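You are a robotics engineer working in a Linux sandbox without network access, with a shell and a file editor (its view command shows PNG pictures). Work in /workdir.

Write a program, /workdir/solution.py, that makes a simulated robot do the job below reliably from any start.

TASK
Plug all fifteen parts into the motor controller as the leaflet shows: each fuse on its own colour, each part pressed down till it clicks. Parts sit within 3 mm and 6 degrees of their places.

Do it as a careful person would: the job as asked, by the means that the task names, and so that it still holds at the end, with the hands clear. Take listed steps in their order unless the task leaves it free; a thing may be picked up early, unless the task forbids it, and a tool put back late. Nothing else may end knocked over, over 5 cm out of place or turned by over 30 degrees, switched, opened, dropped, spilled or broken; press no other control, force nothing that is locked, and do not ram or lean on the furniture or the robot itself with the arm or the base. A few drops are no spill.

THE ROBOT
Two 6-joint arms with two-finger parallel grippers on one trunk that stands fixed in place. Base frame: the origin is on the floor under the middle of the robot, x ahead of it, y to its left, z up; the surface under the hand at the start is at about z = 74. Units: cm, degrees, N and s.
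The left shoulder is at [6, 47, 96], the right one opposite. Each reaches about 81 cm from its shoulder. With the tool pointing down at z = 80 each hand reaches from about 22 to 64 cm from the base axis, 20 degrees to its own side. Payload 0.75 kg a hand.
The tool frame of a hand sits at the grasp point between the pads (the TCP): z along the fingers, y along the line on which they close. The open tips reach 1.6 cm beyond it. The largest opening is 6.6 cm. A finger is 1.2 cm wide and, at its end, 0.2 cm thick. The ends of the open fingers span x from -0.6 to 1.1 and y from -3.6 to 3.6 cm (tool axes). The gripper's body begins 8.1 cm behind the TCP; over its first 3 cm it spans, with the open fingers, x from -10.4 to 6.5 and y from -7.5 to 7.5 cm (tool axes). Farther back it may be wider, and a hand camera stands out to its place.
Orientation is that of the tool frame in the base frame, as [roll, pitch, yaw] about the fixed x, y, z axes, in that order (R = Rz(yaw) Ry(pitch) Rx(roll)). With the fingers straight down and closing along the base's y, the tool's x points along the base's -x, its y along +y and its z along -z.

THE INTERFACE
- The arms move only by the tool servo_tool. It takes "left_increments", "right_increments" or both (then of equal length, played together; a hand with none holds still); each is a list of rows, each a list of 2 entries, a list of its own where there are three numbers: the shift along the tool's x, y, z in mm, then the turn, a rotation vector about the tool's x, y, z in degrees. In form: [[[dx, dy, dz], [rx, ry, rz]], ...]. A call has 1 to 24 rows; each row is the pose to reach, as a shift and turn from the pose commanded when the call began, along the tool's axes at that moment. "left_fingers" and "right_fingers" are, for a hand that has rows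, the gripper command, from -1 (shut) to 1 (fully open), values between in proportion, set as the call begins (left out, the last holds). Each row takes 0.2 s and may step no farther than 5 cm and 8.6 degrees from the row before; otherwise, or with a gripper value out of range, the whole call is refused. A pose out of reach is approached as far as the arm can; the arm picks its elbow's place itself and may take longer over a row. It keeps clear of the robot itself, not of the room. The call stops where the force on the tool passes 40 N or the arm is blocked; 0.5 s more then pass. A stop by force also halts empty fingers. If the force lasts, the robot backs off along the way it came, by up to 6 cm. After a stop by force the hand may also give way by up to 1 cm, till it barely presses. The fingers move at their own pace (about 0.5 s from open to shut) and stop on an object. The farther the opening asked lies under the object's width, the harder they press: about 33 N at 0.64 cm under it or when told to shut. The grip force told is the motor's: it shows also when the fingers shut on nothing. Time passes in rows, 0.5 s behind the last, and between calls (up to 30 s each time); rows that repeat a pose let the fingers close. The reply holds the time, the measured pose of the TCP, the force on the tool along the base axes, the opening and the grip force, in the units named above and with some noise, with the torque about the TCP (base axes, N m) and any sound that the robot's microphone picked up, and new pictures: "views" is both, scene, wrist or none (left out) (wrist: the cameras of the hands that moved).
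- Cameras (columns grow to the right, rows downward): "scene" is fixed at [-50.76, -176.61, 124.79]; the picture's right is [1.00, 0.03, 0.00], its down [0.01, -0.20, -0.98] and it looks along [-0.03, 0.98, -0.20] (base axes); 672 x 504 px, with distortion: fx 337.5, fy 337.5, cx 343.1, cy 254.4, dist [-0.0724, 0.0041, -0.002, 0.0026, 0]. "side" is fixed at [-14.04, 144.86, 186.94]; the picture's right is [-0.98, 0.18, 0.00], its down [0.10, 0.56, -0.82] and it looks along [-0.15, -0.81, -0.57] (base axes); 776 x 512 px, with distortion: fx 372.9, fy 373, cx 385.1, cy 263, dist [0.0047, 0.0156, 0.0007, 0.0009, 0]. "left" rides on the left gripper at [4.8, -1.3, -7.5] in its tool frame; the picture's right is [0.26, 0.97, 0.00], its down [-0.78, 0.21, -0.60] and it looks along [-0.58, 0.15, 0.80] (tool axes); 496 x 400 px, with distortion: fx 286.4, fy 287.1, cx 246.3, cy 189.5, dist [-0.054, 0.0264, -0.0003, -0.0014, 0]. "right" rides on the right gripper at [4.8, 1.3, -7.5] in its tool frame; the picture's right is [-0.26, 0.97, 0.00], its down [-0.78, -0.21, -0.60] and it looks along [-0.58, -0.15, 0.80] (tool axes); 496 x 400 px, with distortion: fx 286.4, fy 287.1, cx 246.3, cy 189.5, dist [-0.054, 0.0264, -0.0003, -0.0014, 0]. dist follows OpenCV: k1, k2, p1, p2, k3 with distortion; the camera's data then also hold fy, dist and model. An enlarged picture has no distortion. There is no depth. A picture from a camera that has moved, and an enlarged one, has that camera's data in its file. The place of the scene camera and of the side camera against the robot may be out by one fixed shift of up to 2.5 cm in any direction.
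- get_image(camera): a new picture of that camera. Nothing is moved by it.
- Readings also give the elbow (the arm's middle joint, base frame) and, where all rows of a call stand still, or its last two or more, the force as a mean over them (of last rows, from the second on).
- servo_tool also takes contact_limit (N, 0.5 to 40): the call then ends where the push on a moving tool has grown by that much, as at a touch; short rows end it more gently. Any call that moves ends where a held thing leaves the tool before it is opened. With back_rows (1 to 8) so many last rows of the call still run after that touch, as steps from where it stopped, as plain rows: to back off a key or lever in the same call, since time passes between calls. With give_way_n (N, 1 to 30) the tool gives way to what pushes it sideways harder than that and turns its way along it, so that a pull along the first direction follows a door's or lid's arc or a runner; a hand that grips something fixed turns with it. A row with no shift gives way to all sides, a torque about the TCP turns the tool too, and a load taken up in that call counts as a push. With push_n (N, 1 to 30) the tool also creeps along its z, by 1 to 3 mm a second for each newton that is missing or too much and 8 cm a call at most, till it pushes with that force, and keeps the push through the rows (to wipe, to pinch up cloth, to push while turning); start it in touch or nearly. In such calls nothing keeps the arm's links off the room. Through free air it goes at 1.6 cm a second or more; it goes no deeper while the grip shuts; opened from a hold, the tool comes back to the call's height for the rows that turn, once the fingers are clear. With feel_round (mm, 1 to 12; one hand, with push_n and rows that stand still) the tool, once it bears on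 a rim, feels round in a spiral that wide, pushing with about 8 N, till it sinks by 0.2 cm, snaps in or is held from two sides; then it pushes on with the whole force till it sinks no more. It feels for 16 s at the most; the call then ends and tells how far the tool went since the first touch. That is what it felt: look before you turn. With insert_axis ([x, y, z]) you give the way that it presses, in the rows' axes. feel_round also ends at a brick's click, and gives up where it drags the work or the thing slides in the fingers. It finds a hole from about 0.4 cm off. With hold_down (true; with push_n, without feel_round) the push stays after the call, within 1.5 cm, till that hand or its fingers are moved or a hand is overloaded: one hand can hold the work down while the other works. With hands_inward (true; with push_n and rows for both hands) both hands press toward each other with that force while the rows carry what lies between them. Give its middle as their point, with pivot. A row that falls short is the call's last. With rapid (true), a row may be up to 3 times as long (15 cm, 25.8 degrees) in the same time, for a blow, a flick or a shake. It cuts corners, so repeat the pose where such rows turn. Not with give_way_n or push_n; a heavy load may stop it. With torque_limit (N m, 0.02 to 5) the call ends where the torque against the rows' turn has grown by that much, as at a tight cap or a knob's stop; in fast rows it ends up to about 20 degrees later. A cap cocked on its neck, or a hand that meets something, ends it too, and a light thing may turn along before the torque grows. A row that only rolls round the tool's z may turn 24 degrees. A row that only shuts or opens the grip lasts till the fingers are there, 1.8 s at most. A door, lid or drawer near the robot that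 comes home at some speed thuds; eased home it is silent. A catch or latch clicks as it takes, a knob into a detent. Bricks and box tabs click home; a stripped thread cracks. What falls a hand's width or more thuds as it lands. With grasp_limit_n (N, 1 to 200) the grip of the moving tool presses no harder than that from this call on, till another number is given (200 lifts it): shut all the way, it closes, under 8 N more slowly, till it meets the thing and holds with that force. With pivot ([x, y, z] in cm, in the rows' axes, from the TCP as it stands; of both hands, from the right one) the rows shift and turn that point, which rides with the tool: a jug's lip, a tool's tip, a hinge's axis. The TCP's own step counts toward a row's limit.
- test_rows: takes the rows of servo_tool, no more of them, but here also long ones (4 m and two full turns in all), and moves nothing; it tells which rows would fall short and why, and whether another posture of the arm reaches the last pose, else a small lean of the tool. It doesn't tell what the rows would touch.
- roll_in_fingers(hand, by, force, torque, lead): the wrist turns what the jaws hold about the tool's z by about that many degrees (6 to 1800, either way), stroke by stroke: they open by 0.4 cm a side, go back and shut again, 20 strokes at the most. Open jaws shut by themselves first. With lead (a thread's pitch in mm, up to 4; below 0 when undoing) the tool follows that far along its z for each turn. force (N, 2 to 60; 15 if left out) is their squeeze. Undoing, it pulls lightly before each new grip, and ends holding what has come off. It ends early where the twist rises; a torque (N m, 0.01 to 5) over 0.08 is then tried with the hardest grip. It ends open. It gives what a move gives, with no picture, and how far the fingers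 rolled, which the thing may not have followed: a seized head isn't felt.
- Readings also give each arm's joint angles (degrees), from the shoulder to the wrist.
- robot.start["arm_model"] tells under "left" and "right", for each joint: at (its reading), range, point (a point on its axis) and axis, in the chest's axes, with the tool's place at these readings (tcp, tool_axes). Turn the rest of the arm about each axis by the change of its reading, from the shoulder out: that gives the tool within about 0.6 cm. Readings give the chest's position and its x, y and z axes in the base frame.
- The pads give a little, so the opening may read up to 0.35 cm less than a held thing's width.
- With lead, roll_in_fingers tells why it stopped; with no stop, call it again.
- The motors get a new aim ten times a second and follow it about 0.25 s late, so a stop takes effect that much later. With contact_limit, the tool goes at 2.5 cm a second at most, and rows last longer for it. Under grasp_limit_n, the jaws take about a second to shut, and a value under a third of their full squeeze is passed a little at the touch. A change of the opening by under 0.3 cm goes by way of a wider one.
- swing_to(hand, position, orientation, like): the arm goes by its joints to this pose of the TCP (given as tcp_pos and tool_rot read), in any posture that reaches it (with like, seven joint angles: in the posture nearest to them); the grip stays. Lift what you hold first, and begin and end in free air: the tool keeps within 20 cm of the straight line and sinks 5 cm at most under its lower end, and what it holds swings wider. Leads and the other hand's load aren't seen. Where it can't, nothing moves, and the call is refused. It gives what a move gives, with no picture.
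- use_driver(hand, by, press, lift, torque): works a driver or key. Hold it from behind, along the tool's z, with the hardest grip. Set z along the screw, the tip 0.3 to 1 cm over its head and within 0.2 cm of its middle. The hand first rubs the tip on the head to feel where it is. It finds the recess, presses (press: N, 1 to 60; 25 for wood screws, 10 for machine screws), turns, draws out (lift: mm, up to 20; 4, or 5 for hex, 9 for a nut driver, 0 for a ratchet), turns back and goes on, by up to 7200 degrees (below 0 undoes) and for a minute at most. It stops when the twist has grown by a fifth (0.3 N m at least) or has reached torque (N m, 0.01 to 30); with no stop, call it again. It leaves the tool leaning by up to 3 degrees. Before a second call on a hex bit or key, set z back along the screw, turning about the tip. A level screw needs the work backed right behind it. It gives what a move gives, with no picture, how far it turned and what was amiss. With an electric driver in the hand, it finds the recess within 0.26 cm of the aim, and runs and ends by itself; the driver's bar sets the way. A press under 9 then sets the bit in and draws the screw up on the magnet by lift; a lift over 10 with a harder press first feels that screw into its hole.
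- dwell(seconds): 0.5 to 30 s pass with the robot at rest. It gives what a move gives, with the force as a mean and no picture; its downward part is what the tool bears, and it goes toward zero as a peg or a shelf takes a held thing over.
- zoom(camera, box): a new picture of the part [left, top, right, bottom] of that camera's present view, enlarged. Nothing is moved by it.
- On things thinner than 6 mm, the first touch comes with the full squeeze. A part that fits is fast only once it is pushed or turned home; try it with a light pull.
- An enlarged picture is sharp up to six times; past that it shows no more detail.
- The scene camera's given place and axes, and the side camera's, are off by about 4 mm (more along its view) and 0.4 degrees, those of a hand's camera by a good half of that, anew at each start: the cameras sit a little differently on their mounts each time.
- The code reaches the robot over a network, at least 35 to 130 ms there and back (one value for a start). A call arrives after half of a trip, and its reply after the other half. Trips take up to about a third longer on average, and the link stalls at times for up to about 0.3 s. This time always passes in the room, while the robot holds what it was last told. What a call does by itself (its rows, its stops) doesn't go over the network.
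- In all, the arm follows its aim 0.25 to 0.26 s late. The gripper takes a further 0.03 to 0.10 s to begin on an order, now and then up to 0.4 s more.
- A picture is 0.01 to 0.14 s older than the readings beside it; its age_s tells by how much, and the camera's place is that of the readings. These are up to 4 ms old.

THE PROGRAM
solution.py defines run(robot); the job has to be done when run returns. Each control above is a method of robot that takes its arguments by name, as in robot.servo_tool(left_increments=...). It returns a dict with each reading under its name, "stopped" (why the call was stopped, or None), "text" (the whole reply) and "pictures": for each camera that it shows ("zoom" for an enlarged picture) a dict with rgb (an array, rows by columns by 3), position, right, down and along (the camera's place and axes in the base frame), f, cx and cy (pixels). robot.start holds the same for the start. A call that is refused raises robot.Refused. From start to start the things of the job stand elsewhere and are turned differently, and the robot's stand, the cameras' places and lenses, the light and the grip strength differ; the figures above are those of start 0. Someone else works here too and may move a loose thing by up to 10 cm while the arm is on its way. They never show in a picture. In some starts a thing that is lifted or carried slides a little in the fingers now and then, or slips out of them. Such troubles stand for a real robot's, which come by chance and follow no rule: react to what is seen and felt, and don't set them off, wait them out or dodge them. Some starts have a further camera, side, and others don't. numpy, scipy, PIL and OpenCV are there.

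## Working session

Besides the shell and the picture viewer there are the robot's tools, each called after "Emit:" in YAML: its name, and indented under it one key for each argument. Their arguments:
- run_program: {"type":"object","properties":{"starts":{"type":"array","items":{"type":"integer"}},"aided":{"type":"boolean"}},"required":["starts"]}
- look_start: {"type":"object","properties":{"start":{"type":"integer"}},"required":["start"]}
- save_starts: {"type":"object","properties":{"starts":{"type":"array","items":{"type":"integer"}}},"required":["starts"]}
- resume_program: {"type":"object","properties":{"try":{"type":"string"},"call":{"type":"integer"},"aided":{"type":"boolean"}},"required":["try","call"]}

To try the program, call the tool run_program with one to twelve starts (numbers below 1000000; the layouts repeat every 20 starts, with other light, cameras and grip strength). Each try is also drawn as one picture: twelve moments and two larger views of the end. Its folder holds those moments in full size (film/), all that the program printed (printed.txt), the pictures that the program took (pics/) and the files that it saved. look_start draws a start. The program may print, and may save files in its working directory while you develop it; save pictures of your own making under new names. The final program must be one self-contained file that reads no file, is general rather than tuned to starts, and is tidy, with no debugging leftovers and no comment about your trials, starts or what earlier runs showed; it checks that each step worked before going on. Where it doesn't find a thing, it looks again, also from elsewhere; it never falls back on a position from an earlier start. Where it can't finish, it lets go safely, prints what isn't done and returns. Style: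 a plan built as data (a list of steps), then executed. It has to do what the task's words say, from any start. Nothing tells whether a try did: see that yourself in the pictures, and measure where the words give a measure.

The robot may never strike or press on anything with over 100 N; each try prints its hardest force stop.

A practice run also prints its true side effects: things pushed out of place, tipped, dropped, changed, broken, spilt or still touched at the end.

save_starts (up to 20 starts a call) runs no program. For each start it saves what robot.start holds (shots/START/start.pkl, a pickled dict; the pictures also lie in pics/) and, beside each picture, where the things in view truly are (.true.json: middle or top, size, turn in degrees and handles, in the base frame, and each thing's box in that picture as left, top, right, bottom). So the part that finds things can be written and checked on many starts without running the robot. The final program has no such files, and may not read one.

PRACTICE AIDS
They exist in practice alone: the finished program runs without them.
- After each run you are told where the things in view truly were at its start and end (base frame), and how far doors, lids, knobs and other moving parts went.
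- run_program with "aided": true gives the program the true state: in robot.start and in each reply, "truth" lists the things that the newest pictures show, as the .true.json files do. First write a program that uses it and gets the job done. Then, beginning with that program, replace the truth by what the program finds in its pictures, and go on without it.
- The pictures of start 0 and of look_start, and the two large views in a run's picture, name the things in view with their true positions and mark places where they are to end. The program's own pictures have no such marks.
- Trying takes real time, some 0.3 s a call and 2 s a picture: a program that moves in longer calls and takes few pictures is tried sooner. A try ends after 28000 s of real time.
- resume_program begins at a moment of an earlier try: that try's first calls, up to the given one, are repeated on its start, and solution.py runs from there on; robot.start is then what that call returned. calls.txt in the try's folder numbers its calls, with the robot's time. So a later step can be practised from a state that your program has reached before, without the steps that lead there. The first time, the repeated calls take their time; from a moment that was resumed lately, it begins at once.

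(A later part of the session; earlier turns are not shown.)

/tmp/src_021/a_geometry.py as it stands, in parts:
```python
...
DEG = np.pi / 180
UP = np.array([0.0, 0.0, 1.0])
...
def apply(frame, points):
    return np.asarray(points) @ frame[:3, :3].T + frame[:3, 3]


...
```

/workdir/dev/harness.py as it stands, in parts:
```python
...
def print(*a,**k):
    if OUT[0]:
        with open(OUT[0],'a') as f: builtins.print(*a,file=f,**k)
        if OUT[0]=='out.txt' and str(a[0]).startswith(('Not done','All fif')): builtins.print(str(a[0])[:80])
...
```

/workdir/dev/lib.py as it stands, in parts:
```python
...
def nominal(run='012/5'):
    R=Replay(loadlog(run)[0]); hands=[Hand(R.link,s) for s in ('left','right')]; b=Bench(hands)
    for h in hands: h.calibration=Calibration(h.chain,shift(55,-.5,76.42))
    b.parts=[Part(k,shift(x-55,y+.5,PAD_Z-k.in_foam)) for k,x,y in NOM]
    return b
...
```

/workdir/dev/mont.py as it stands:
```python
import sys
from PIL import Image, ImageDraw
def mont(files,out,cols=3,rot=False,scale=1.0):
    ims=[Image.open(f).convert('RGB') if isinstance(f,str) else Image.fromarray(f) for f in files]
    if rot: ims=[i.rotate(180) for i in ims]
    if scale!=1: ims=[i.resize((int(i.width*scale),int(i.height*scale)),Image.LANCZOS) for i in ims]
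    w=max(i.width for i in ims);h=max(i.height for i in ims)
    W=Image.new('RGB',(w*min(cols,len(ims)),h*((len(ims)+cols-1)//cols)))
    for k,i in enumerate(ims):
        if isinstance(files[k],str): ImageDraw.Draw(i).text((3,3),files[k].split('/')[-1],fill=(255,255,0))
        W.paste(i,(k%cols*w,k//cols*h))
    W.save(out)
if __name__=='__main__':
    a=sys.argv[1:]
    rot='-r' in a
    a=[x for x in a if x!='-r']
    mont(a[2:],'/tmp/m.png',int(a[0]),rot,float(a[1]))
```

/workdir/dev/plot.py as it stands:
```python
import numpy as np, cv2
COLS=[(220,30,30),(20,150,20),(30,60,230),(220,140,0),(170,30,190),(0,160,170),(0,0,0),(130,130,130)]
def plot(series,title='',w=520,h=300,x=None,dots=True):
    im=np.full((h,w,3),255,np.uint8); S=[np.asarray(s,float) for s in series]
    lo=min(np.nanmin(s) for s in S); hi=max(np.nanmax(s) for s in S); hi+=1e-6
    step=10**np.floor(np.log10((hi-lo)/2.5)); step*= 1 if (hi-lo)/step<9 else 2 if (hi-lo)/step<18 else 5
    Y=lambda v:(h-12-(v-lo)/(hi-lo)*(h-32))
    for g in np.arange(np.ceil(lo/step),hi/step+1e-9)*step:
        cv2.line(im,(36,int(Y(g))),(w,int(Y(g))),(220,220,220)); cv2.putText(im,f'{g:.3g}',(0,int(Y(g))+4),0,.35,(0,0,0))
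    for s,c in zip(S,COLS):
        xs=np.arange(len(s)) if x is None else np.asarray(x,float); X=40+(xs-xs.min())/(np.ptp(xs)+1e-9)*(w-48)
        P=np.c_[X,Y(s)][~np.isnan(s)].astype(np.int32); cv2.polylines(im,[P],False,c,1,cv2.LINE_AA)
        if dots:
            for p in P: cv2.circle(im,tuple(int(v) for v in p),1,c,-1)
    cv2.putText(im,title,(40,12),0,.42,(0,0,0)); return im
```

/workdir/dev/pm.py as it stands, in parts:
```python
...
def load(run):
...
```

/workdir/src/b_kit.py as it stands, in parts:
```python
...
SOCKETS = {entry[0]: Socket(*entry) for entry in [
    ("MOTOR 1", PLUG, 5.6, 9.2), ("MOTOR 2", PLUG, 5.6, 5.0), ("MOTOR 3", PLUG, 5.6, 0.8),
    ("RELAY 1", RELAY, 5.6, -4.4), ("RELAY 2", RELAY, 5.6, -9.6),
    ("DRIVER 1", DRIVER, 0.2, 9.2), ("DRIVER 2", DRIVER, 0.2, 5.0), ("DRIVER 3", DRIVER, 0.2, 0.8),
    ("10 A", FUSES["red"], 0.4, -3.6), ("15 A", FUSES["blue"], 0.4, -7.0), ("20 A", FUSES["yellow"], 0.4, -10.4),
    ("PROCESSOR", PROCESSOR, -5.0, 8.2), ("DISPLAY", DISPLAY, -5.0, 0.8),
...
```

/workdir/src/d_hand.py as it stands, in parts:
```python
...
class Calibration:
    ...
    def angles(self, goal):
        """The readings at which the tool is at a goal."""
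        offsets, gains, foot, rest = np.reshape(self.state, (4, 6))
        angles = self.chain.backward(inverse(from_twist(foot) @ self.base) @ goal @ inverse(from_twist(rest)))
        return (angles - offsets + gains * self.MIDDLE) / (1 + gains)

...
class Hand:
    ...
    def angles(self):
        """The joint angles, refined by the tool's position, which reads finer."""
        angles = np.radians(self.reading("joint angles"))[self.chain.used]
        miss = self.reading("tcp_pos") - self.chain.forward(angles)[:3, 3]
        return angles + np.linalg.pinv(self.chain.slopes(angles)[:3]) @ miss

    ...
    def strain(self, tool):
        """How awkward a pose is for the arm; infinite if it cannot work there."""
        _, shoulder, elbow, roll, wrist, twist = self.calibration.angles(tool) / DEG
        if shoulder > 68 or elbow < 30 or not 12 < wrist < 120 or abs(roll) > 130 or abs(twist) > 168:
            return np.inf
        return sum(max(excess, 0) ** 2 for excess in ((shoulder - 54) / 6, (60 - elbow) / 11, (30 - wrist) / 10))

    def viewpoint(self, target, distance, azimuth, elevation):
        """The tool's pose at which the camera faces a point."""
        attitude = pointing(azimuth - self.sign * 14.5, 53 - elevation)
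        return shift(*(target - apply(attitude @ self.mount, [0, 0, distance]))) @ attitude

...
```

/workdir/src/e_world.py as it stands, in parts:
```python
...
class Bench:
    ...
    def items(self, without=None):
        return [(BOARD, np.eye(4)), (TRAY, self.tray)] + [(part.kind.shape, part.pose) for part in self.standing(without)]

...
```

```bash
cd /workdir && python3 - <<'E'
import pickle
L,N=pickle.load(open('runs/024_start14/log.pkl','rb'))
for i in (464,465,466,467): print(i,L[i][0],repr(L[i][2]['text'][:700]),[k for k in L[i][2]][:30]); print()
E
cat dev/insp.py; cat dev/lib.py; awk '$1>=138 && $1<=163' runs/024_start13/out.txt | grep -E "sight|seen|press|slide" | cut -c1-200
```

```text
464 servo_tool "t: 516.6\nleft_tcp_pos: [55.09, 4.82, 78.94]\nleft_tool_rot: [177.9, 32.1, -179.1]\nleft_wrist_force: [0.9, 0.5, 12.3]\nleft_wrist_torque: [0.22, -0.02, 0.11]\nleft_opening: 2.0\nleft_grip_force: 32.2\nleft_joint angles: [48.2, 61.5, 0.0, 46.4, -31.0, 55.6, 63.8]\nleft_elbow: [25.51, 25.21, 105.09]\nright_tcp_pos: [51.72, -8.4, 85.08]\nright_tool_rot: [-177.7, 26.0, -96.6]\nright_wrist_force: [-2.8, -3.3, 1.7]\nright_wrist_torque: [-0.14, 0.12, 0.07]\nright_opening: 6.59\nright_grip_force: 0.1\nright_joint angles: [34.3, 43.8, 0.0, 66.6, 22.6, 52.4, -59.8]\nright_elbow: [26.7, -32.89, 113.51]\nleft joints allow a turn about the tool's z of: [230.0, -110.0]\nchest position: [0.0, -0.02, 95.99]\nchest axes: [[1." ['stopped', 'text', 't', 'left_tcp_pos', 'left_tool_rot', 'left_wrist_force', 'left_wrist_torque', 'left_opening', 'left_grip_force', 'left_joint angles', 'left_elbow', 'right_tcp_pos', 'right_tool_rot', 'right_wrist_force', 'right_wrist_torque', 'right_opening', 'right_grip_force', 'right_joint angles', 'right_elbow', "left joints allow a turn about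 the tool's z of", 'chest position', 'chest axes', 'stops so far', 'pictures']

465 zoom '1.54 times; it has an f, cx and cy of its own' ['stopped', 'text', '1.54 times; it has an f, cx and cy of its own', 'pictures']

466 zoom '4.43 times; it has an f, cx and cy of its own' ['stopped', 'text', '4.43 times; it has an f, cx and cy of its own', 'pictures']

467 servo_tool "t: 518.2\nleft_tcp_pos: [55.09, 4.84, 78.74]\nleft_tool_rot: [178.1, 32.5, -178.8]\nleft_wrist_force: [11.4, -12.9, 18.7]\nleft_wrist_torque: [0.2, 0.06, 0.18]\nleft_opening: 2.0\nleft_grip_force: 32.7\nleft_joint angles: [48.3, 61.6, 0.0, 46.7, -31.5, 55.2, 64.5]\nleft_elbow: [25.39, 25.17, 105.0]\nright_tcp_pos: [51.71, -8.39, 85.07]\nright_tool_rot: [-177.7, 26.0, -96.6]\nright_wrist_force: [-2.6, -3.1, 2.7]\nright_wrist_torque: [-0.17, 0.17, 0.1]\nright_opening: 6.59\nright_grip_force: 0.1\nright_joint angles: [34.3, 43.9, 0.0, 66.6, 22.6, 52.4, -59.8]\nright_elbow: [26.7, -32.89, 113.51]\nleft joints allow a turn about the tool's z of: [240.0, -110.0]\nchest position: [-0.03, -0.01, 95.99]\nchest axes: [[" ['stopped', 'text', 't', 'left_tcp_pos', 'left_tool_rot', 'left_wrist_force', 'left_wrist_torque', 'left_opening', 'left_grip_force', 'left_joint angles', 'left_elbow', 'right_tcp_pos', 'right_tool_rot', 'right_wrist_force', 'right_wrist_torque', 'right_opening', 'right_grip_force', 'right_joint angles', 'right_elbow', "left joints allow a turn about the tool's z of", 'chest position', 'chest axes', 'stops so far', 'pictures']

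# usage: insp.py run call call ...   shows the best in-hand fit at these calls, as that run made it
exec(open('/workdir/dev/lib.py').read())
ims=[]
for arg in sys.argv[1:]:
    run,calls=arg.split(':'); calls=[int(c) for c in calls.split(',')]; S={}
    def insp(G,r,b,s,kind,guess,views,*a,**k):
        n=G['N']()
        if n in calls and r.merit>S.get(n,(-9,))[0]:
            o=[]
            for v in views:
                it=[(kind.shape,r.pose)]+s.items(a[1] if len(a)>1 else None)+v.foreground; c=v.around(apply(r.pose,[0,0,.6]),kind.radius*.9+.5) or v
                im=overlay(c,it,None,scale=3,text='%s %d %.2f'%(run,n,r.edges)); f=480/max(im.shape[:2]); o.append(cv2.resize(im,None,fx=f,fy=f,interpolation=cv2.INTER_AREA) if f<.75 else cv2.resize(im,None,fx=f,fy=f))
            S[n]=(r.merit,o)
    replay(run,None,upto=max(calls),hooks={'sight':insp},src=rundir(run)+'/solution.py')
    ims+=[i for n in calls for i in S[n][1]]
mont(ims,'/tmp/m.png',4 if len(ims)>4 else 2)
import glob,sys,pickle,time,os
for _f in sorted(glob.glob('/workdir/src/*.py')): exec(compile(open(_f).read(),_f,'exec'))
sys.path.insert(0,'/workdir/dev')
from mont import mont
from plot import plot
from scipy.optimize import least_squares
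from PIL import Image
np.set_printoptions(precision=2,suppress=True,linewidth=200)
def tw(t): return np.r_[t[:3],np.asarray(t[3:])/DEG]
NOM=[(PROCESSOR,49,-24.25),(DISPLAY,63,24.5),(DRIVER,56,26.9),(DRIVER,56,21.6),(DRIVER,56,16.3),(PLUG,63,-17.3),(PLUG,63,-22.6),(PLUG,63,-27.9),(RELAY,49,25),(RELAY,49,17.5),(FUSES['red'],56,-22.6),(FUSES['blue'],56,-27.9),(FUSES['yellow'],56,-17.3),(KNOB,63,17),(KNOB,49,-17.3)]
def rundir(run): return glob.glob(f'/workdir/runs/{run}')[0] if '_start' in run else glob.glob('/workdir/runs/%s_start%s'%tuple(run.split('/')))[0]
class LazyPic(dict):
    def __missing__(s,k): return np.array(Image.open(s['file']).convert('RGB'))
def loadlog(run):
    d=rundir(run); L,N=pickle.load(open(d+'/log.pkl','rb'))
    files=sorted(glob.glob(d+'/pics/*_zoom.png'),key=lambda f:int(os.path.basename(f).split('_')[0])); Z=[r for n,k,r in L if n=='zoom']
    for r,f in zip(Z,files[len(files)-len(Z):] if len(files)>len(Z) else files): r['pictures']['zoom']=LazyPic(r['pictures']['zoom'],file=f)
    return L,N
class Replay:
    class Refused(Exception): pass
    def __init__(s,L): s.L=L; s.start=L[0][2]; s.link=Link(s)
    def seek(s,i):
        s.i=i; s.link.readings=dict([r for n,k,r in s.L[:i+1] if 'left_tcp_pos' in r][-1])
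    def zoom(s,**k): return s.L[s.i][2]
    def zooms(s,side=None): return [i for i,(n,k,r) in enumerate(s.L) if n=='zoom' and side in (None,k['camera'])]
def overlay(view,items,movers=None,scale=1,rot=True,spacing=3,text=None,gamma=0.8):
    d=Drawing(view,items); im=cv2.resize((255*(np.clip(view.smooth,0,255)/255)**gamma).astype(np.uint8),None,fx=scale,fy=scale,interpolation=cv2.INTER_CUBIC)
    for i in (range(len(items)) if movers is None else movers):
        for u in view.project(d.edge_points(i,spacing)[0]):
            u=np.round((u+.5)*scale-.5).astype(int); im[u[1]:u[1]+1+(scale>2),u[0]:u[0]+1+(scale>2)]=(0,255,255) if i else (255,255,0)
    im=np.ascontiguousarray(im[::-1,::-1]) if rot else im
    if text: cv2.putText(im,text,(4,16),0,.55,(0,0,0),3); cv2.putText(im,text,(4,16),0,.55,(255,255,0),1)
    return im
def nominal(run='012/5'):
    R=Replay(loadlog(run)[0]); hands=[Hand(R.link,s) for s in ('left','right')]; b=Bench(hands)
    for h in hands: h.calibration=Calibration(h.chain,shift(55,-.5,76.42))
    b.parts=[Part(k,shift(x-55,y+.5,PAD_Z-k.in_foam)) for k,x,y in NOM]
    return b
class Player:
    """gives back the logged replies in order"""
    class Refused(Exception): pass
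    class End(BaseException): pass
    def __init__(s,L,upto=None): s.L=L; s.start=L[0][2]; s.i=0; s.upto=upto or len(L)-1
    def __getattr__(s,name):
        def call(**k):
            s.i+=1
            if s.i>s.upto: raise Player.End('end')
            n,k0,r=s.L[s.i]
            if n!=name or k.get('camera')!=k0.get('camera') or ('left_increments' in k)!=('left_increments' in k0): raise Player.End(f'diverged at {s.i}: {name} vs {n}')
            return r
        return call
def replay(run,exp,upto=None,hooks={},out='/tmp/replay.txt',src=None):
    """run exp (file) against a logged run. src: the solution.py of that time (default: present src)"""
    import builtins
    G={'__name__':'builtins'}
    if src: exec(compile(open(src).read(),src,'exec'),G)
    else:
        for f in sorted(glob.glob('/workdir/src/*.py'))+['/workdir/dev/harness.py']+([exp] if exp else []): exec(compile(open(f).read(),f,'exec'),G)
    G['OUT'][0]=out; open(out,'w'); G['HOOK'].update({k:(lambda *a,_f=f,**kw:_f(G,*a,**kw)) for k,f in hooks.items()})
    try: G['experiment'](G['Spy'](Player(loadlog(run)[0],upto)))
    except Player.End as e: builtins.print(run,e)
    except Exception as e: builtins.print(run,repr(e)[:200])
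    return G
FIT=[]; _align=align
def align(*a,**k): FIT[:]=[_align(*a,**k)]; return FIT[-1]
def views_of(run,verbose=True,upto=None,parts=False):
    """register all views of a run anew, with the exact landmarks only"""
    L,_=loadlog(run); R=Replay(L); hands=[Hand(R.link,s) for s in ('left','right')]; b=Bench(hands); out=[]; ok=set()
    if parts: b.parts=nominal().parts
    for i in R.zooms():
        if upto and i>upto: break
        R.seek(i); h=hands[L[i][1]['camera']=='right']; v=h.picture()
        if h.side not in ok:
            find_mount(h,v)
            if first_calibration(h,v): ok.add(h.side)
            else: continue
        t=h.tool(); r=b.register(h,v); f=FIT[-1]
        if verbose: print(run,i,h.side[0],'%.2f'%f.score,f.points,tw(difference(h.tool(),t)))
        out.append((i,h.side,v,f.score))
    return out,b
def obj(cls,d): o=cls.__new__(cls); o.__dict__.update(d); return o
def loadviews(f='/workdir/dev/views.pkl',keep=lambda r,i,s,sc:True):
    out=[]
    for r,i,s,d,sc in pickle.load(open(f,'rb')):
        if keep(r,i,s,sc): v=obj(View,d); v.smooth=v.smooth.astype(np.float32); v.foreground=[(obj(Shape,a),f) for a,f in v.foreground]; out.append((r,i,s,v,sc))
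    return out
exec(open('/workdir/dev/ba.py').read())
def triple(view,items,size=230,text=None):
    d=Drawing(view,items); sc=max(1,round(size/view.width)); R=lambda a:cv2.resize(np.ascontiguousarray(a[::-1,::-1]).astype(np.uint8),(size,size),interpolation=cv2.INTER_NEAREST)
    return [cv2.resize(overlay(view,items,[0],sc,text=text),(size,size)),R(np.nan_to_num(d.colours[d.face])),R(np.repeat(np.nan_to_num(d.misfit())[...,None]*21,3,2))]
138   sight terminal plug 0.65 0.9 232 at [ 5.61  5.08  1.56  0.69 -4.73  4.11] by [-0.03 -0.    0.04  0.86 -4.68  3.85]
138  > seen mm [-0.4  0.7  7. ] rot [ 0.7 -4.7  4.1] slip [-0.1 -0.  -0.5 -3.5 -4.7 -1.8]
140   slide l [0. 0. 0.] went [-0.02 -0.01 -0.09 -0.02  0.   -0.09] F [-11.5, 13.1, 6.9] op 1.99 27.4
142   sight terminal plug 0.67 0.5 192 at [ 5.56  5.01  0.76 -2.08  8.23  0.05] by [-0.02 -0.01 -0.1  -2.03  8.26  0.1 ]
142  > seen mm [-0.4 -0.2 -1. ] rot [-2.1  8.2  0. ] slip [ 0.9 -0.1  0.5  1.4  8.2 -1.8]
143   press l 8 {} went [-0.01  0.   -0.03  0.03 -0.03  0.03] F [1.2, -1.1, 4.4] op 1.99 27.2 held [ 5.55  5.01  0.73 -2.05  8.19  0.08]
145   sight terminal plug 0.67 0.5 192 at [ 5.53  4.98  0.76 -2.06  6.38 -3.48] by [-0.02 -0.03  0.03 -0.34 -1.87 -3.48]
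145  > seen mm [-0.4 -0.5 -1. ] rot [-2.1  6.4 -3.5] slip [-0.  -0.3 -0.4  2.8 -1.9  2.1]
146   press l 13 {} went [ 0.01  0.02 -0.05  0.    0.06  0.16] F [-8.2, 8.9, 11.5] op 1.99 27.1 held [ 5.54  5.    0.71 -2.07  6.44 -3.31]
148   sight terminal plug 0.71 0.5 173 at [ 5.58  5.05  0.71 -1.06  6.63 -0.6 ] by [ 0.04  0.05 -0.    1.16  0.23  2.66]
148  > seen mm [-0.5  0.3 -1.5] rot [-1.1  6.6 -0.6] slip [-0.3  0.5  0.3 -2.8  0.2 -0.9]
149   press l 18 {} went [-0.01 -0.03 -0.17  0.09 -0.12  0.05] F [2.0, -0.2, 13.8] op 1.99 27.3 held [ 5.57  5.03  0.54 -0.97  6.5  -0.55]
151   sight terminal plug 0.70 0.6 183 at [ 5.52  5.01  0.56 -1.23  6.24 -3.39] by [-0.04 -0.03  0.01 -0.36 -0.23 -2.79]
151  > seen mm [-0.6 -0.4 -3. ] rot [-1.2  6.2 -3.4] slip [ 0.2 -0.3 -0.4  2.3 -0.2  1.6]
152   press l 22 {} went [-0.02 -0.01 -0.4   0.27  0.14 -0.16] F [-6.3, 7.4, 17.7] op 1.99 26.3 held [ 5.5   5.01  0.16 -0.96  6.39 -3.53]
154   sight terminal plug 0.56 0.6 171 at [ 5.45  4.97  0.13 -2.25  8.95 -2.86] by [-0.07 -0.03 -0.03 -1.1   2.56  0.81]
154   sight terminal plug 0.39 0.8 198 at [ 5.55  5.    0.1  -0.32  2.71 -2.11] by [ 0.03 -0.   -0.06  0.67 -3.73  1.51]
154   sight terminal plug 0.40 0.7 166 at [ 5.43  4.95  0.03 -2.72  9.71 -3.98] by [ 0.18 -0.06 -0.19 -1.99 -6.67 -0.1 ]
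154   sight terminal plug 0.61 0.7 100 at [5.37 5.03 0.06 0.34 9.62 1.34] by [-0.43  0.04 -0.1   1.67 13.19  4.93]
154  > seen mm [-2.  -1.1 -8. ] rot [0.3 9.6 1.3] slip [ 1.8  0.2 -0.4 -4.7  3.2 -2. ]
155   press l 26 {} went [ 0.01 -0.02 -0.04  0.26 -0.06  0.24] F [-12.2, 14.1, 27.3] op 1.99 26.7 held [5.38 5.03 0.02 0.58 9.56 1.6 ]
157   sight terminal plug 0.61 0.7 133 at [ 5.45  4.96  0.03 -2.09  9.23 -4.24] by [ 0.07 -0.07 -0.02 -3.16 -0.44 -5.65]
157  > seen mm [-1.  -1.2 -8.3] rot [-2.1  9.2 -4.2] slip [-0.4 -0.7  0.7  6.3 -0.5  1.4]
158   press l -2 {} went [-0.    0.02  0.05  0.1  -0.01 -0.  ] F [1.1, -1.9, -3.9] op 1.99 27.2 held [ 5.45  4.98  0.08 -1.99  9.22 -4.24]
159   press l -2 {'grasp_limit_n': 1} went [-0.01 -0.    0.01  0.01  0.01  0.01] F [2.7, -3.8, -4.6] op 2.07 3.4 held [ 5.44  4.99  0.09 -1.98  9.23 -4.23]
160   press l -2 {'opening': 3.67} went [ 0.01 -0.01  0.03 -0.01 -0.03  0.02] F [3.5, -2.4, -4.0] op 3.68 0.0
163   sight terminal plug 0.67 0.4 452 at [ 5.52  5.05  0.19  0.87  4.45 -1.27] by [ 0.09  0.06  0.1   2.91 -4.84  2.81]
163   sight terminal plug 0.67 0.4 459 at [ 5.52  5.04  0.19  0.65  4.49 -1.76] by [ 0.09  0.05  0.1   2.65 -4.8   2.34]
```

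```bash
cd /workdir && python3 dev/insp.py 024/13:142,157,163 024/14:437 2>&1 | tail -3
```

```text
024/13 end
024/14 end
```

View /tmp/m.png

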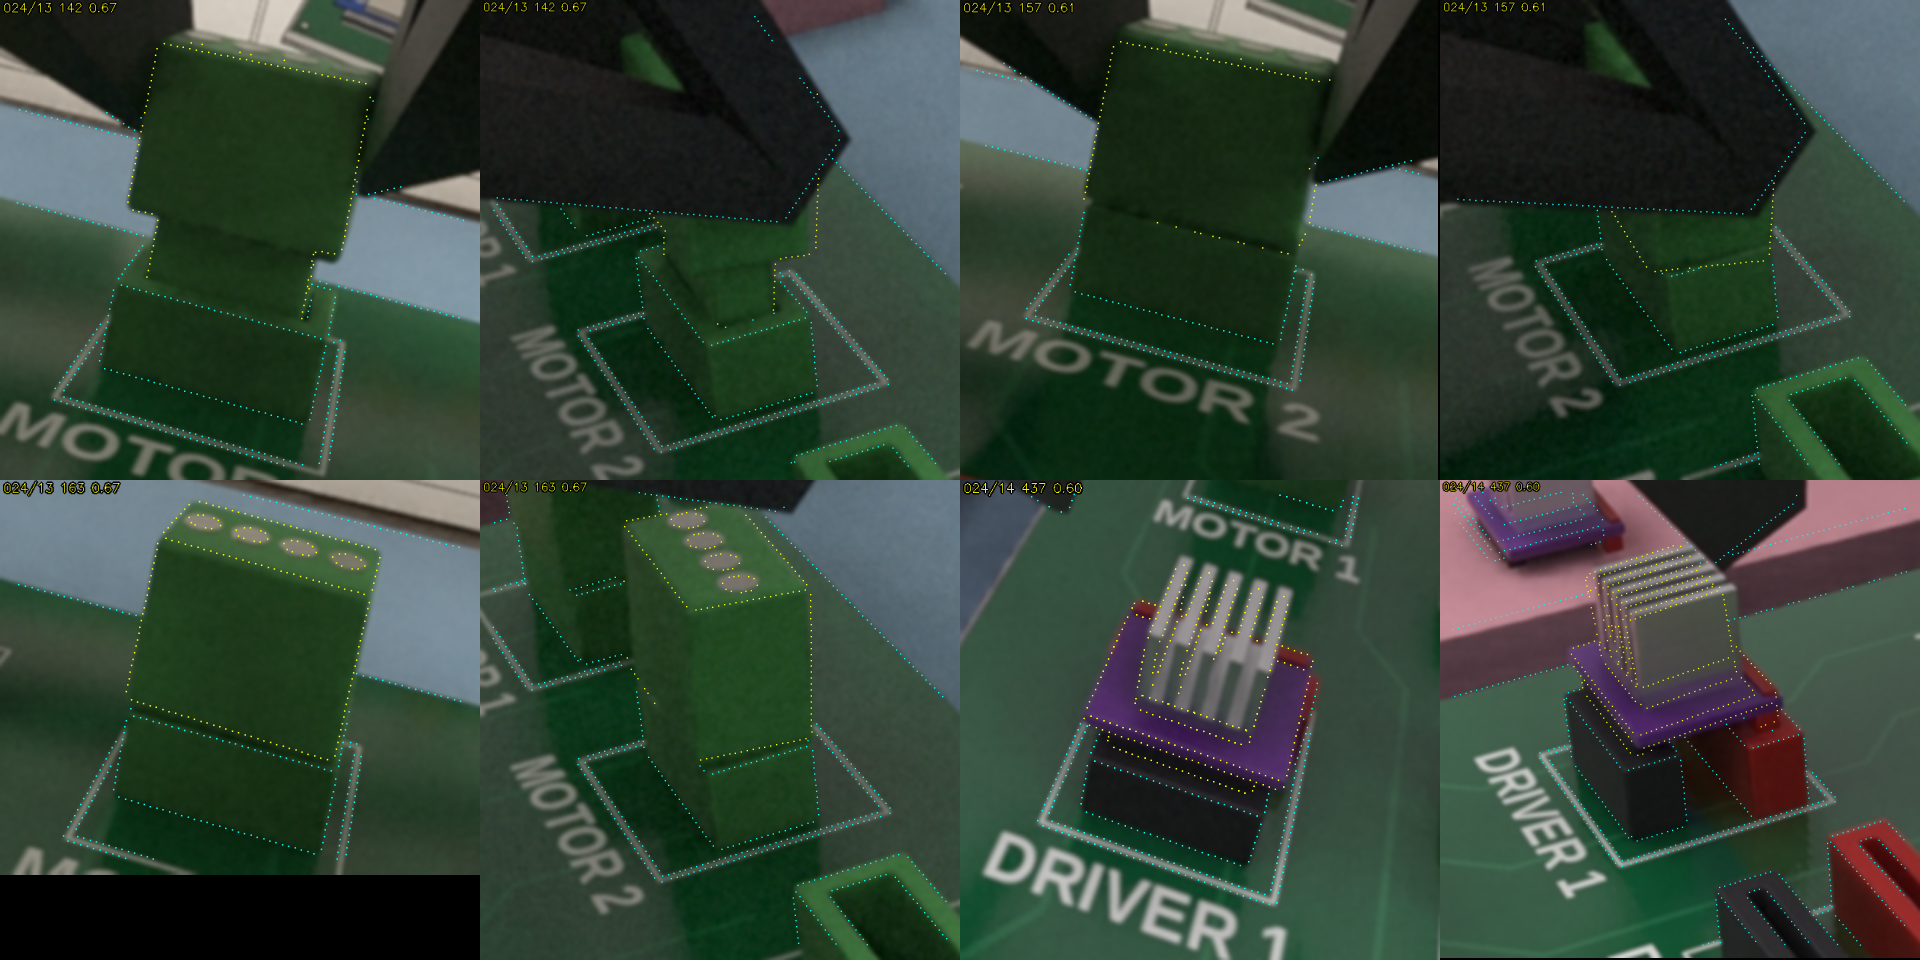

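```bash
cd /workdir && cat dev/collect.py dev/bench.py; ls -la dev/*.pkl /tmp/*.pkl 2>/dev/null; for s in 13 14 15 16; do grep -E "==|> seen|entered" runs/024_start$s/out.txt | awk '/==/{printf "\n%s %s %s %s %s:",$3,$4,$7,$9,($0~/seat/)?"seat":"mat"; n=0} /entered/{n=9} /seen/&&n<4{n++; s=$0; gsub(/[][]/," ",s); split(s,b," "); printf " [%s %s %s | %s %s %s]",b[13],b[14],b[15],b[16],b[17],b[18]}' | head -11 | cut -c1-170; done
```

```text
# usage: collect.py run/start ...   stores the inputs of all part fits of these runs
exec(open('/workdir/dev/lib.py').read())
os.makedirs('/workdir/dev/fits',exist_ok=True)
for run in sys.argv[1:]:
    S={}
    def hook(G,r,b,s,kind,guess,views,freedom,without=None,axes=None,**k):
        n=G['N']()
        if without is None and axes is None: return
        if n not in S:
            vs=[]
            for v in views:
                c=v.around(apply(guess,kind.middle),kind.radius+2)
                if c: vs.append(dict(smooth=c.smooth.astype(np.float16),f=c.f,centre=c.centre,camera=c.camera,width=c.width,height=c.height))
            S[n]=dict(run=run,n=n,kind=kind.name,guess=guess,views=vs,axes=axes,freedom=freedom,parts=[(p.kind.name,p.pose) for p in s.standing(without)],hands=[(h.reading('opening'),h.tool()) for h in s.hands],holder=[bool(h.part) for h in s.hands],merit=-9)
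        if r.merit>S[n]['merit']: S[n].update(merit=r.merit,pose=r.pose,edges=r.edges)
    replay(run,None,hooks={'sight':hook},src=rundir(run)+'/solution.py',out='/tmp/replay_%d.txt'%os.getpid())
    pickle.dump(list(S.values()),open('/workdir/dev/fits/%s.pkl'%run.replace('/','_'),'wb'))
    from collections import Counter
    print(run,dict(Counter(d['kind'] for d in S.values() if d['axes'] is not None)))
exec(open('/workdir/dev/lib.py').read())
KINDS={s.kind.name:s.kind for s in SOCKETS.values()}
def fits(pattern='*',inhand=True,step=1):
    for f in sorted(glob.glob(f'/workdir/dev/fits/{pattern}.pkl')):
        D=[d for d in pickle.load(open(f,'rb')) if (d['axes'] is not None)==inhand]
        for d in (D[::step] if len(D)>16 else D):
            b=Bench([]); b.parts=[Part(KINDS[k],p) for k,p in d['parts']]
            fg=[it for o,t in d['hands'] for it in ((fingertips(o),t),(knuckles(o),t))]
            vs=[obj(View,dict(v,smooth=v['smooth'].astype(np.float32),foreground=fg)) for v in d['views']]
            yield d,b,KINDS[d['kind']],vs
def show(d,b,kind,vs,p,text='',size=400):
    o=[]
    for v in vs:
        c=v.around(apply(p,[0,0,.6]),kind.radius*.9+.5) or v
        im=overlay(c,[(kind.shape,p)]+b.items()+v.foreground,None,scale=3); f=size/max(im.shape[:2]); im=cv2.resize(im,None,fx=f,fy=f,interpolation=cv2.INTER_AREA if f<.75 else cv2.INTER_LINEAR)
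        cv2.putText(im,'%s %d %s'%(d['run'],d['n'],text),(4,16),0,.5,(255,255,0),1); o.append(im)
    return o
def bench(pattern='*',step=2,reaches=(12,6,3),cm=.08,deg=(1.5,3,1.5),verbose=False):
    rng=np.random.default_rng(0); R={}
    for d,b,kind,vs in fits(pattern,step=step):
        piv=pose(d['axes'],apply(d['pose'],kind.middle))
        G=[d['guess'],d['pose']]+[piv@from_twist(rng.normal(size=6)*np.r_[cm,cm/2,cm,np.array(deg)*DEG])@inverse(piv)@g for g in (d['guess'],d['pose'],d['pose'])]
        S=[b.sight(kind,g,vs,IN_FINGERS,axes=d['axes'],reaches=reaches) for g in G]; best=max(S,key=lambda s:s.merit)
        E=np.array([difference(s.pose,best.pose) for s in S]); R.setdefault(kind.name.split()[-1],[]).append((best.edges,length(E[:,:3])*10,length(E[:,3:])/DEG))
        if verbose: print(d['run'],d['n'],kind.name,'%.2f'%best.edges,np.array([s.edges for s in S]),length(E[:,:3])*10,length(E[:,3:])/DEG,tw(to_twist(best.pose))[3:])
    for k,v in R.items():
        p=np.concatenate([x[1] for x in v]); a=np.concatenate([x[2] for x in v])
        print('  %-9s n=%2d edges %.2f min %.2f | mm mean %.2f >0.5: %2d%% | deg mean %.2f >2.5: %2d%%'%(k,len(v),np.mean([x[0] for x in v]),min(x[0] for x in v),p.mean(),100*(p>.5).mean(),a.mean(),100*(a>2.5).mean()))
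-rw-r--r-- 1 agent agent    363769 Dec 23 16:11 /tmp/lag.pkl
-rw-r--r-- 1 agent agent  85569641 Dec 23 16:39 /tmp/views.pkl
-rw-r--r-- 1 agent agent      7756 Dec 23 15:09 dev/ba1.pkl
-rw-r--r-- 1 agent agent      2291 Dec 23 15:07 dev/cams.pkl
-rw-r--r-- 1 agent agent 221054531 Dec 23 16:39 dev/views.pkl

MOTOR 1 r 30 mat: [-0.6 -0. -1.5 | -0.8 -0.9 -1.7] [0. -0.1 -0. | 0.3 0.3 -0.2]
MOTOR 1 l 40 seat: [-0.1 -0.1 -0.2 | 1.5 1.3 0.5] [0. 0. -0.1 | -0.3 0.1 -0.2] [0.1 0. -0.2 | -0.6 -0.1 -0.6] [0.4 0.1 0.1 | -0.4 1.5 -0.]
MOTOR 2 r 25 mat: [1.4 0.8 -3.4 | -1.4 -1.5 -1.5] [-0.2 -0.3 0.5 | 0.2 0.2 -0.3]
MOTOR 2 l 50 seat: [0. 0. -0.6 | 1.8 2.8 0.8] [-0.1 -0. -0.5 | -3.5 -4.7 -1.8] [0.9 -0.1 0.5 | 1.4 8.2 -1.8]
MOTOR 3 r 25 mat: [0.9 0.3 -2.3 | -1. -0.1 0.3] [0. -0.1 0. | 0.2 0.4 0.]
MOTOR 3 r 40 seat: [-0.2 -0.4 -2.1 | 1.3 0.8 -0.6] [0.2 0.1 -0.1 | 0.6 0.3 0.6] [0.5 0.1 -0.5 | -0.3 2.3 0.5] [0. 0.1 -0. | -0.2 0.2 0.]
RELAY 1 l 25 mat: [-0.1 0. -1.5 | -0.4 -0.4 -0.1] [0. -0. -0.1 | -0. -0.1 0.]
RELAY 1 r 45 seat: [-0.3 -0.1 0.5 | 0.3 -0.9 0.1] [-0.1 -0.1 -0.1 | 0.3 -0.2 0.2] [0.1 0.1 -0.1 | -0.2 -0. -0.2] [0. 0.1 -0.1 | -0.1 0.2 -0.1]
RELAY 2 l 25 mat: [0.2 -0.2 -0.4 | 0.4 -0.4 0.2] [-0.6 0.1 0.2 | -0. -0.6 -0.1]
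RELAY 2 r 35 seat:

MOTOR 1 r 30 mat: [0.7 0.7 -2.5 | -1.7 -0.5 -0.6] [0.3 0.3 -0.4 | -0.6 0.5 -0.]
MOTOR 1 l 40 seat: [-0.3 -0.1 1.2 | 1.4 1.6 1.] [0. 0. 0. | -0. 0.1 0.] [0.1 0. -0.2 | -0.1 0.1 -0.1] [0.1 0.1 -0. | -0.5 0.3 -0.2]
MOTOR 2 r 25 mat: [-0.3 0.4 -2.1 | -0.8 -1.5 -1.1] [-0.4 -0.4 1.2 | -0.1 0.7 -0.]
MOTOR 2 l 50 seat: [-0.1 0. -1.1 | 1.4 2. 1.2] [0.2 0. -0. | -0.4 0.4 -0.2] [0. 0. -0. | -0.6 -0.2 -0.4] [0.2 -0.1 -0.2 | 0.4 0.7 0.3]
MOTOR 3 r 25 mat: [0.6 0. -1.2 | -0.5 -0.4 -1.2] [-0. -0.2 0.1 | 0.6 0.5 0.5]
MOTOR 3 r 45 seat: [0.6 0. -1.4 | 0.6 1.3 0.3] [-0.1 -0.1 0. | -0.2 -0.2 0.1] [0.2 0. -0.1 | 0.3 0.5 0.3] [0.7 0.2 -0.9 | -0.2 4.5 1.]
RELAY 1 l 25 mat: [0.3 0. -0.9 | -0. -0. -0.2] [0. -0.3 0.1 | 0.5 0.1 0.6]
RELAY 1 r 45 seat:
RELAY 1 r 55 seat: [-0.6 -0.1 1.4 | 0.7 -0.7 0.5] [0. 0.1 -0.2 | -0.4 0.1 -0.1] [0.1 0.1 -0.2 | -0.6 0.2 -0.1] [-0. -0. 0. | -0. -0.1 -0.]
RELAY 2 l 25 mat: [0.3 -0.1 -1.2 | 0.3 -0.8 0.] [-0.1 -0.1 0.2 | 0.2 0.1 0.2]

MOTOR 1 r 30 mat: [0.5 0.3 -3.2 | 0.3 -2.2 -1.1] [-0.1 0. 0.6 | -0.9 0.9 -0.2]
MOTOR 1 l 40 seat: [-1.8 0.1 -1.3 | 0.9 -0. 0.6] [0.1 -0. -0. | -0. 0.3 -0.4] [0.2 0.1 -0.2 | -0.9 0.6 -0.8] [-0. 0.1 0. | -0.2 0. 0.3]
MOTOR 2 r 25 mat: [-0.3 -0. -2. | -0. -1.3 -1.4] [0.1 -0. 0. | 0.1 -0. -0.]
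MOTOR 2 l 50 seat: [0.3 0.3 -0.3 | 1.7 2.2 1.3] [-0.1 -0.1 -0.2 | -1.2 -2.5 -1.1] [0.5 0. 0. | -0.1 3.2 -0.5] [-0. 0. 0.1 | -0.2 -0.1 -0.2]
MOTOR 3 r 50 seat: [0.6 -0.2 -1.3 | -0.2 0.7 -0.6] [-0. 0. -0. | -0. -0.5 -0.1] [0.3 -0. -0.2 | -0.2 1.1 -0.2] [-0.1 -0. 0.1 | -0.1 -0.2 -0.1]
RELAY 1 l 25 mat: [-0.6 0.1 -0.7 | 0.5 -0.6 -0.] [-0.3 -0.2 -0.1 | 0.3 -0.6 -0.2]
RELAY 1 r 50 seat: [1.7 -0.1 2.7 | 0.5 -1.6 0.5] [0.1 0.1 -0.1 | -0.2 0.3 -0.] [-0.1 -0. -0. | 0.1 -0.3 -0.1] [-0. 0. -0. | 0. -0.1 0.]
RELAY 2 l 25 mat: [-0.4 0.1 -0.5 | 0.3 -0.1 -0.1] [0. -0.4 -0.3 | 1. -0.2 0.3]
RELAY 2 r 35 seat:
RELAY 2 r 0 seat:

MOTOR 1 r 30 mat: [-0.2 0.1 -2.8 | 0.1 -1.5 -1.1] [-0.2 -0.1 0.7 | -0.7 1.1 -0.1]
MOTOR 1 l 40 seat: [0.4 -0.3 0. | 1.3 1.5 0.] [0.1 0. -0.2 | -0.4 -0.1 -0.2] [0.2 -0. -0. | 0.1 0.8 0.2] [0.1 0.1 -0. | -0.4 0.4 -0.2]
MOTOR 2 r 25 mat: [0.1 0.3 -2.6 | -0.8 -1.5 -1.4] [0.3 0.1 -0.1 | -0.5 0.9 0.1]
MOTOR 2 l 50 seat: [0.2 -0.1 -0.2 | 1.9 1.9 0.9] [-0.1 0.1 0. | -0.9 -0.3 -0.4] [0.4 -0.1 -0.3 | -0.3 0.9 -0.4]
MOTOR 3 r 25 mat: [-0.3 -0. -2.1 | 0.1 0.2 1.6] [0. 0. 0.2 | -0.2 -0.2 -0.4]
MOTOR 3 r 45 seat: [0.8 -0.4 -1.3 | 1. 1.4 -0.2] [-0. 0. 0.1 | -0.1 -0. -0.1] [0.6 0.2 -0.6 | -0. 2.8 1.] [-0. 0. 0. | -0. 0.1 0.]
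RELAY 1 l 20 mat: [0.3 0.2 -1.5 | -0.6 -0.4 -0.6] [-0. -0.3 -0.3 | 0.6 -0.4 0.5]
RELAY 1 r 50 seat: [-0. -0.1 0.5 | 0.4 -0.8 0.8] [0.1 0.2 -0.3 | -0.5 0.1 -0.3] [-0.2 -0.1 0. | 0.3 -0.3 0.1]
RELAY 2 l 30 mat: [-0.6 -0.3 -0.5 | 0.7 -0.6 -0.3] [0.2 0.1 -0.5 | -0.3 -0.2 -0.3]
RELAY 2 r 35 seat:
```

```bash
cd /workdir && awk '$1>=333 && $1<=346 || /While/' runs/024_start13/out.txt | head -14 | cut -c1-250; grep "#" runs/024_start13/out.txt | sed -n 5,6p | cut -c1-500; cat > /tmp/t.py <<'E'
exec(open('/workdir/dev/lib.py').read())
b=nominal()
print(b.hands[0].chain.range/DEG)
for n,s in SOCKETS.items():
    for h in b.hands:
        g=h.viewpoint(apply(s.seat,UP*1.3),25,-h.sign*68,28)
        print(n,h.side[0],g[:3,3],h.calibration.angles(g)/DEG,'%.1f'%h.strain(g),end=' | ')
    print()
E
python3 /tmp/t.py
```

```text
333   reg r 0.76 167 [-0.13 -0.04 -0.01  0.07 -0.18 -0.1 ] 
333   sight relay 0.72 1.6 267 at [-11.11  -0.11  -1.42   0.53   0.94   1.37] by [-0.13 -0.02 -0.02  0.15 -0.02  0.6 ]
334   move r [-11.14  -0.18   2.39] miss [ 0.04 -0.03 -0.01 -0.11 -0.12  0.05] F [1.3, 2.8, 3.9] op 4.22 0.0
335   press r 1.5 {'opening': 0, 'grasp_limit_n': 200} went [-0.   -0.01 -0.08 -0.09  0.11  0.21] F [0.9, 3.4, 0.3] op 2.59 26.7
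336   move r [-11.12  -0.2    3.44] miss [ 0.02 -0.    0.03 -0.27  0.15  0.11] F [1.7, 1.0, -8.4] op 2.59 27.0 held [-11.09  -0.19  -0.28   0.26   1.1    1.48]
337   move r [ 5.53 -9.76  5.88] miss [ 0.03 -0.17 -0.1  -0.19  0.17  0.01] F [1.9, 1.5, 4.2] op 2.59 27.1 held [ 5.61 -9.78  2.16 -0.19  0.17  0.01]
While trying to plug a relay into RELAY 2: the left hand cannot reach there
338   press l -2 {'opening': 5.29} went [ 0.04 -0.04  0.1  -0.    0.02 -0.24] F [-3.4, 2.3, -4.1] op 5.29 0.0
339   move l [-11.79  26.05  10.34] miss [ 0.03 -0.01  0.02  0.02 -0.14 -0.07] F [-0.3, 0.4, -1.5] op 5.29 0.0
341   move r [ 5.74 -9.62  8.04] miss [ 0.24  0.16  0.78  0.31 -0.51 -0.02] F [10.8, 9.2, -6.6] op 2.59 26.9 held [ 5.85 -9.62  4.32  0.05 -0.26  0.02]
342   move r [ 5.72 -9.62  8.62] miss [-0.02 -0.   -0.1   0.05  0.06 -0.  ] F [2.3, 1.6, -8.0] op 2.59 27.0 held [ 5.82 -9.62  4.9   0.1  -0.2   0.02]
344   move r [-11.82 -26.1   10.1 ] miss [ 0.18 -0.1   0.1  -0.01 -0.13  0.15] F [10.8, 4.8, -3.5] op 2.59 27.6 held [-12.43 -26.72   6.49  -5.82  14.16  44.59]
345   move l [-16.75  12.27  20.06] miss [-0.19 -0.04 -0.19 -0.01 -0.08 -0.13] F [-7.7, 9.1, -1.7] op 6.59 0.2
346 board [ 0.08 -0.14 -0.12 -0.29  0.18 -0.64]
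[[-175.  175.]
 [-104.   70.]
 [   2.  178.]
 [-175.  175.]
 [-105.  126.]
 [-175.  175.]]
MOTOR 1 l [ 1.25 22.78  8.69] [ 18.4   40.84  71.9   26.44  58.63 -76.34] 0.0 | MOTOR 1 r [ 1.12 -4.51  8.74] [ 34.45  63.21  28.66  19.32  71.83 -51.48] inf | 
MOTOR 2 l [ 1.25 18.58  8.69] [ 22.69  43.88  66.18  25.14  59.3  -70.78] 0.0 | MOTOR 2 r [ 1.12 -8.71  8.74] [ 30.98  53.78  47.15  21.5   64.53 -58.37] 1.4 | 
MOTOR 3 l [ 1.25 14.38  8.69] [ 26.73  47.9   58.55  23.54  61.02 -65.03] 0.0 | MOTOR 3 r [  1.12 -12.91   8.74] [ 27.23  48.15  58.01  23.38  61.08 -64.39] 0.0 | 
RELAY 1 l [1.25 9.18 8.69] [ 31.35  55.    44.84  21.22  65.41 -57.54] 1.9 | RELAY 1 r [  1.12 -18.11   8.74] [ 22.22  43.2   67.41  25.35  58.99 -71.51] 0.0 | 
RELAY 2 l [1.25 3.98 8.69] [ 35.57  71.98  11.22  18.29  79.67 -47.5 ] inf | RELAY 2 r [  1.12 -23.31   8.74] [ 16.83  39.7   73.98  26.87  58.44 -78.34] 0.0 | 
DRIVER 1 l [-4.15 22.78  8.69] [ 20.49  31.7   88.72  28.72  50.95 -78.66] 0.0 | DRIVER 1 r [-4.28 -4.51  8.74] [ 37.63  48.02  58.26  20.77  57.21 -53.67] 0.0 | 
DRIVER 2 l [-4.15 18.58  8.69] [ 25.16  34.46  83.71  27.24  51.03 -72.67] 0.0 | DRIVER 2 r [-4.28 -8.71  8.74] [ 34.    42.5   68.73  23.06  53.9  -59.77] 0.0 | 
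DRIVER 3 l [-4.15 14.38  8.69] [ 29.5   37.91  77.36  25.4   51.91 -66.59] 0.0 | DRIVER 3 r [ -4.28 -12.91   8.74] [ 30.04  38.13  76.89  25.19  51.93 -65.88] 0.0 | 
10 A l [-3.95  9.98  8.69] [ 33.55  42.75  68.32  23.13  54.21 -60.17] 0.0 | 10 A r [ -4.08 -17.31   8.74] [ 25.42  34.77  83.09  27.08  51.2  -72.22] 0.0 | 
15 A l [-3.95  6.58  8.69] [ 36.52  47.08  60.11  21.31  56.74 -55.24] 0.0 | 15 A r [ -4.08 -20.71   8.74] [ 21.69  32.44  87.32  28.33  51.04 -77.08] 0.0 | 
20 A l [-3.95  3.18  8.69] [ 39.28  52.57  49.56  19.41  60.56 -50.24] 0.9 | 20 A r [ -4.08 -24.11   8.74] [ 17.75  30.55  90.73  29.31  51.34 -81.83] 0.0 | 
PROCESSOR l [-9.35 21.78  8.69] [ 24.23  24.7  101.13  30.73  44.71 -78.6 ] 0.0 | PROCESSOR r [-9.48 -5.51  8.74] [ 40.34  38.16  76.84  22.38  48.17 -54.73] 0.0 | 
DISPLAY l [-9.35 14.38  8.69] [ 32.7   30.24  91.36  27.16  45.   -66.95] 0.0 | DISPLAY r [ -9.48 -12.91   8.74] [ 33.29  30.47  90.88  26.91  44.99 -66.16] 0.0 | 
SPEED l [-9.35  8.58  9.55] [ 38.4   35.19  80.54  23.25  48.18 -57.28] 0.0 | SPEED r [ -9.48 -18.71   9.6 ] [ 26.82  24.97  98.61  29.25  45.59 -74.41] 0.0 | 
TORQUE l [-9.35  3.78  9.55] [ 42.52  41.17  69.52  20.32  51.45 -50.22] 0.0 | TORQUE r [ -9.48 -23.51   9.6 ] [ 20.84  21.98 103.71  31.    46.24 -81.81] 0.0 | 
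```

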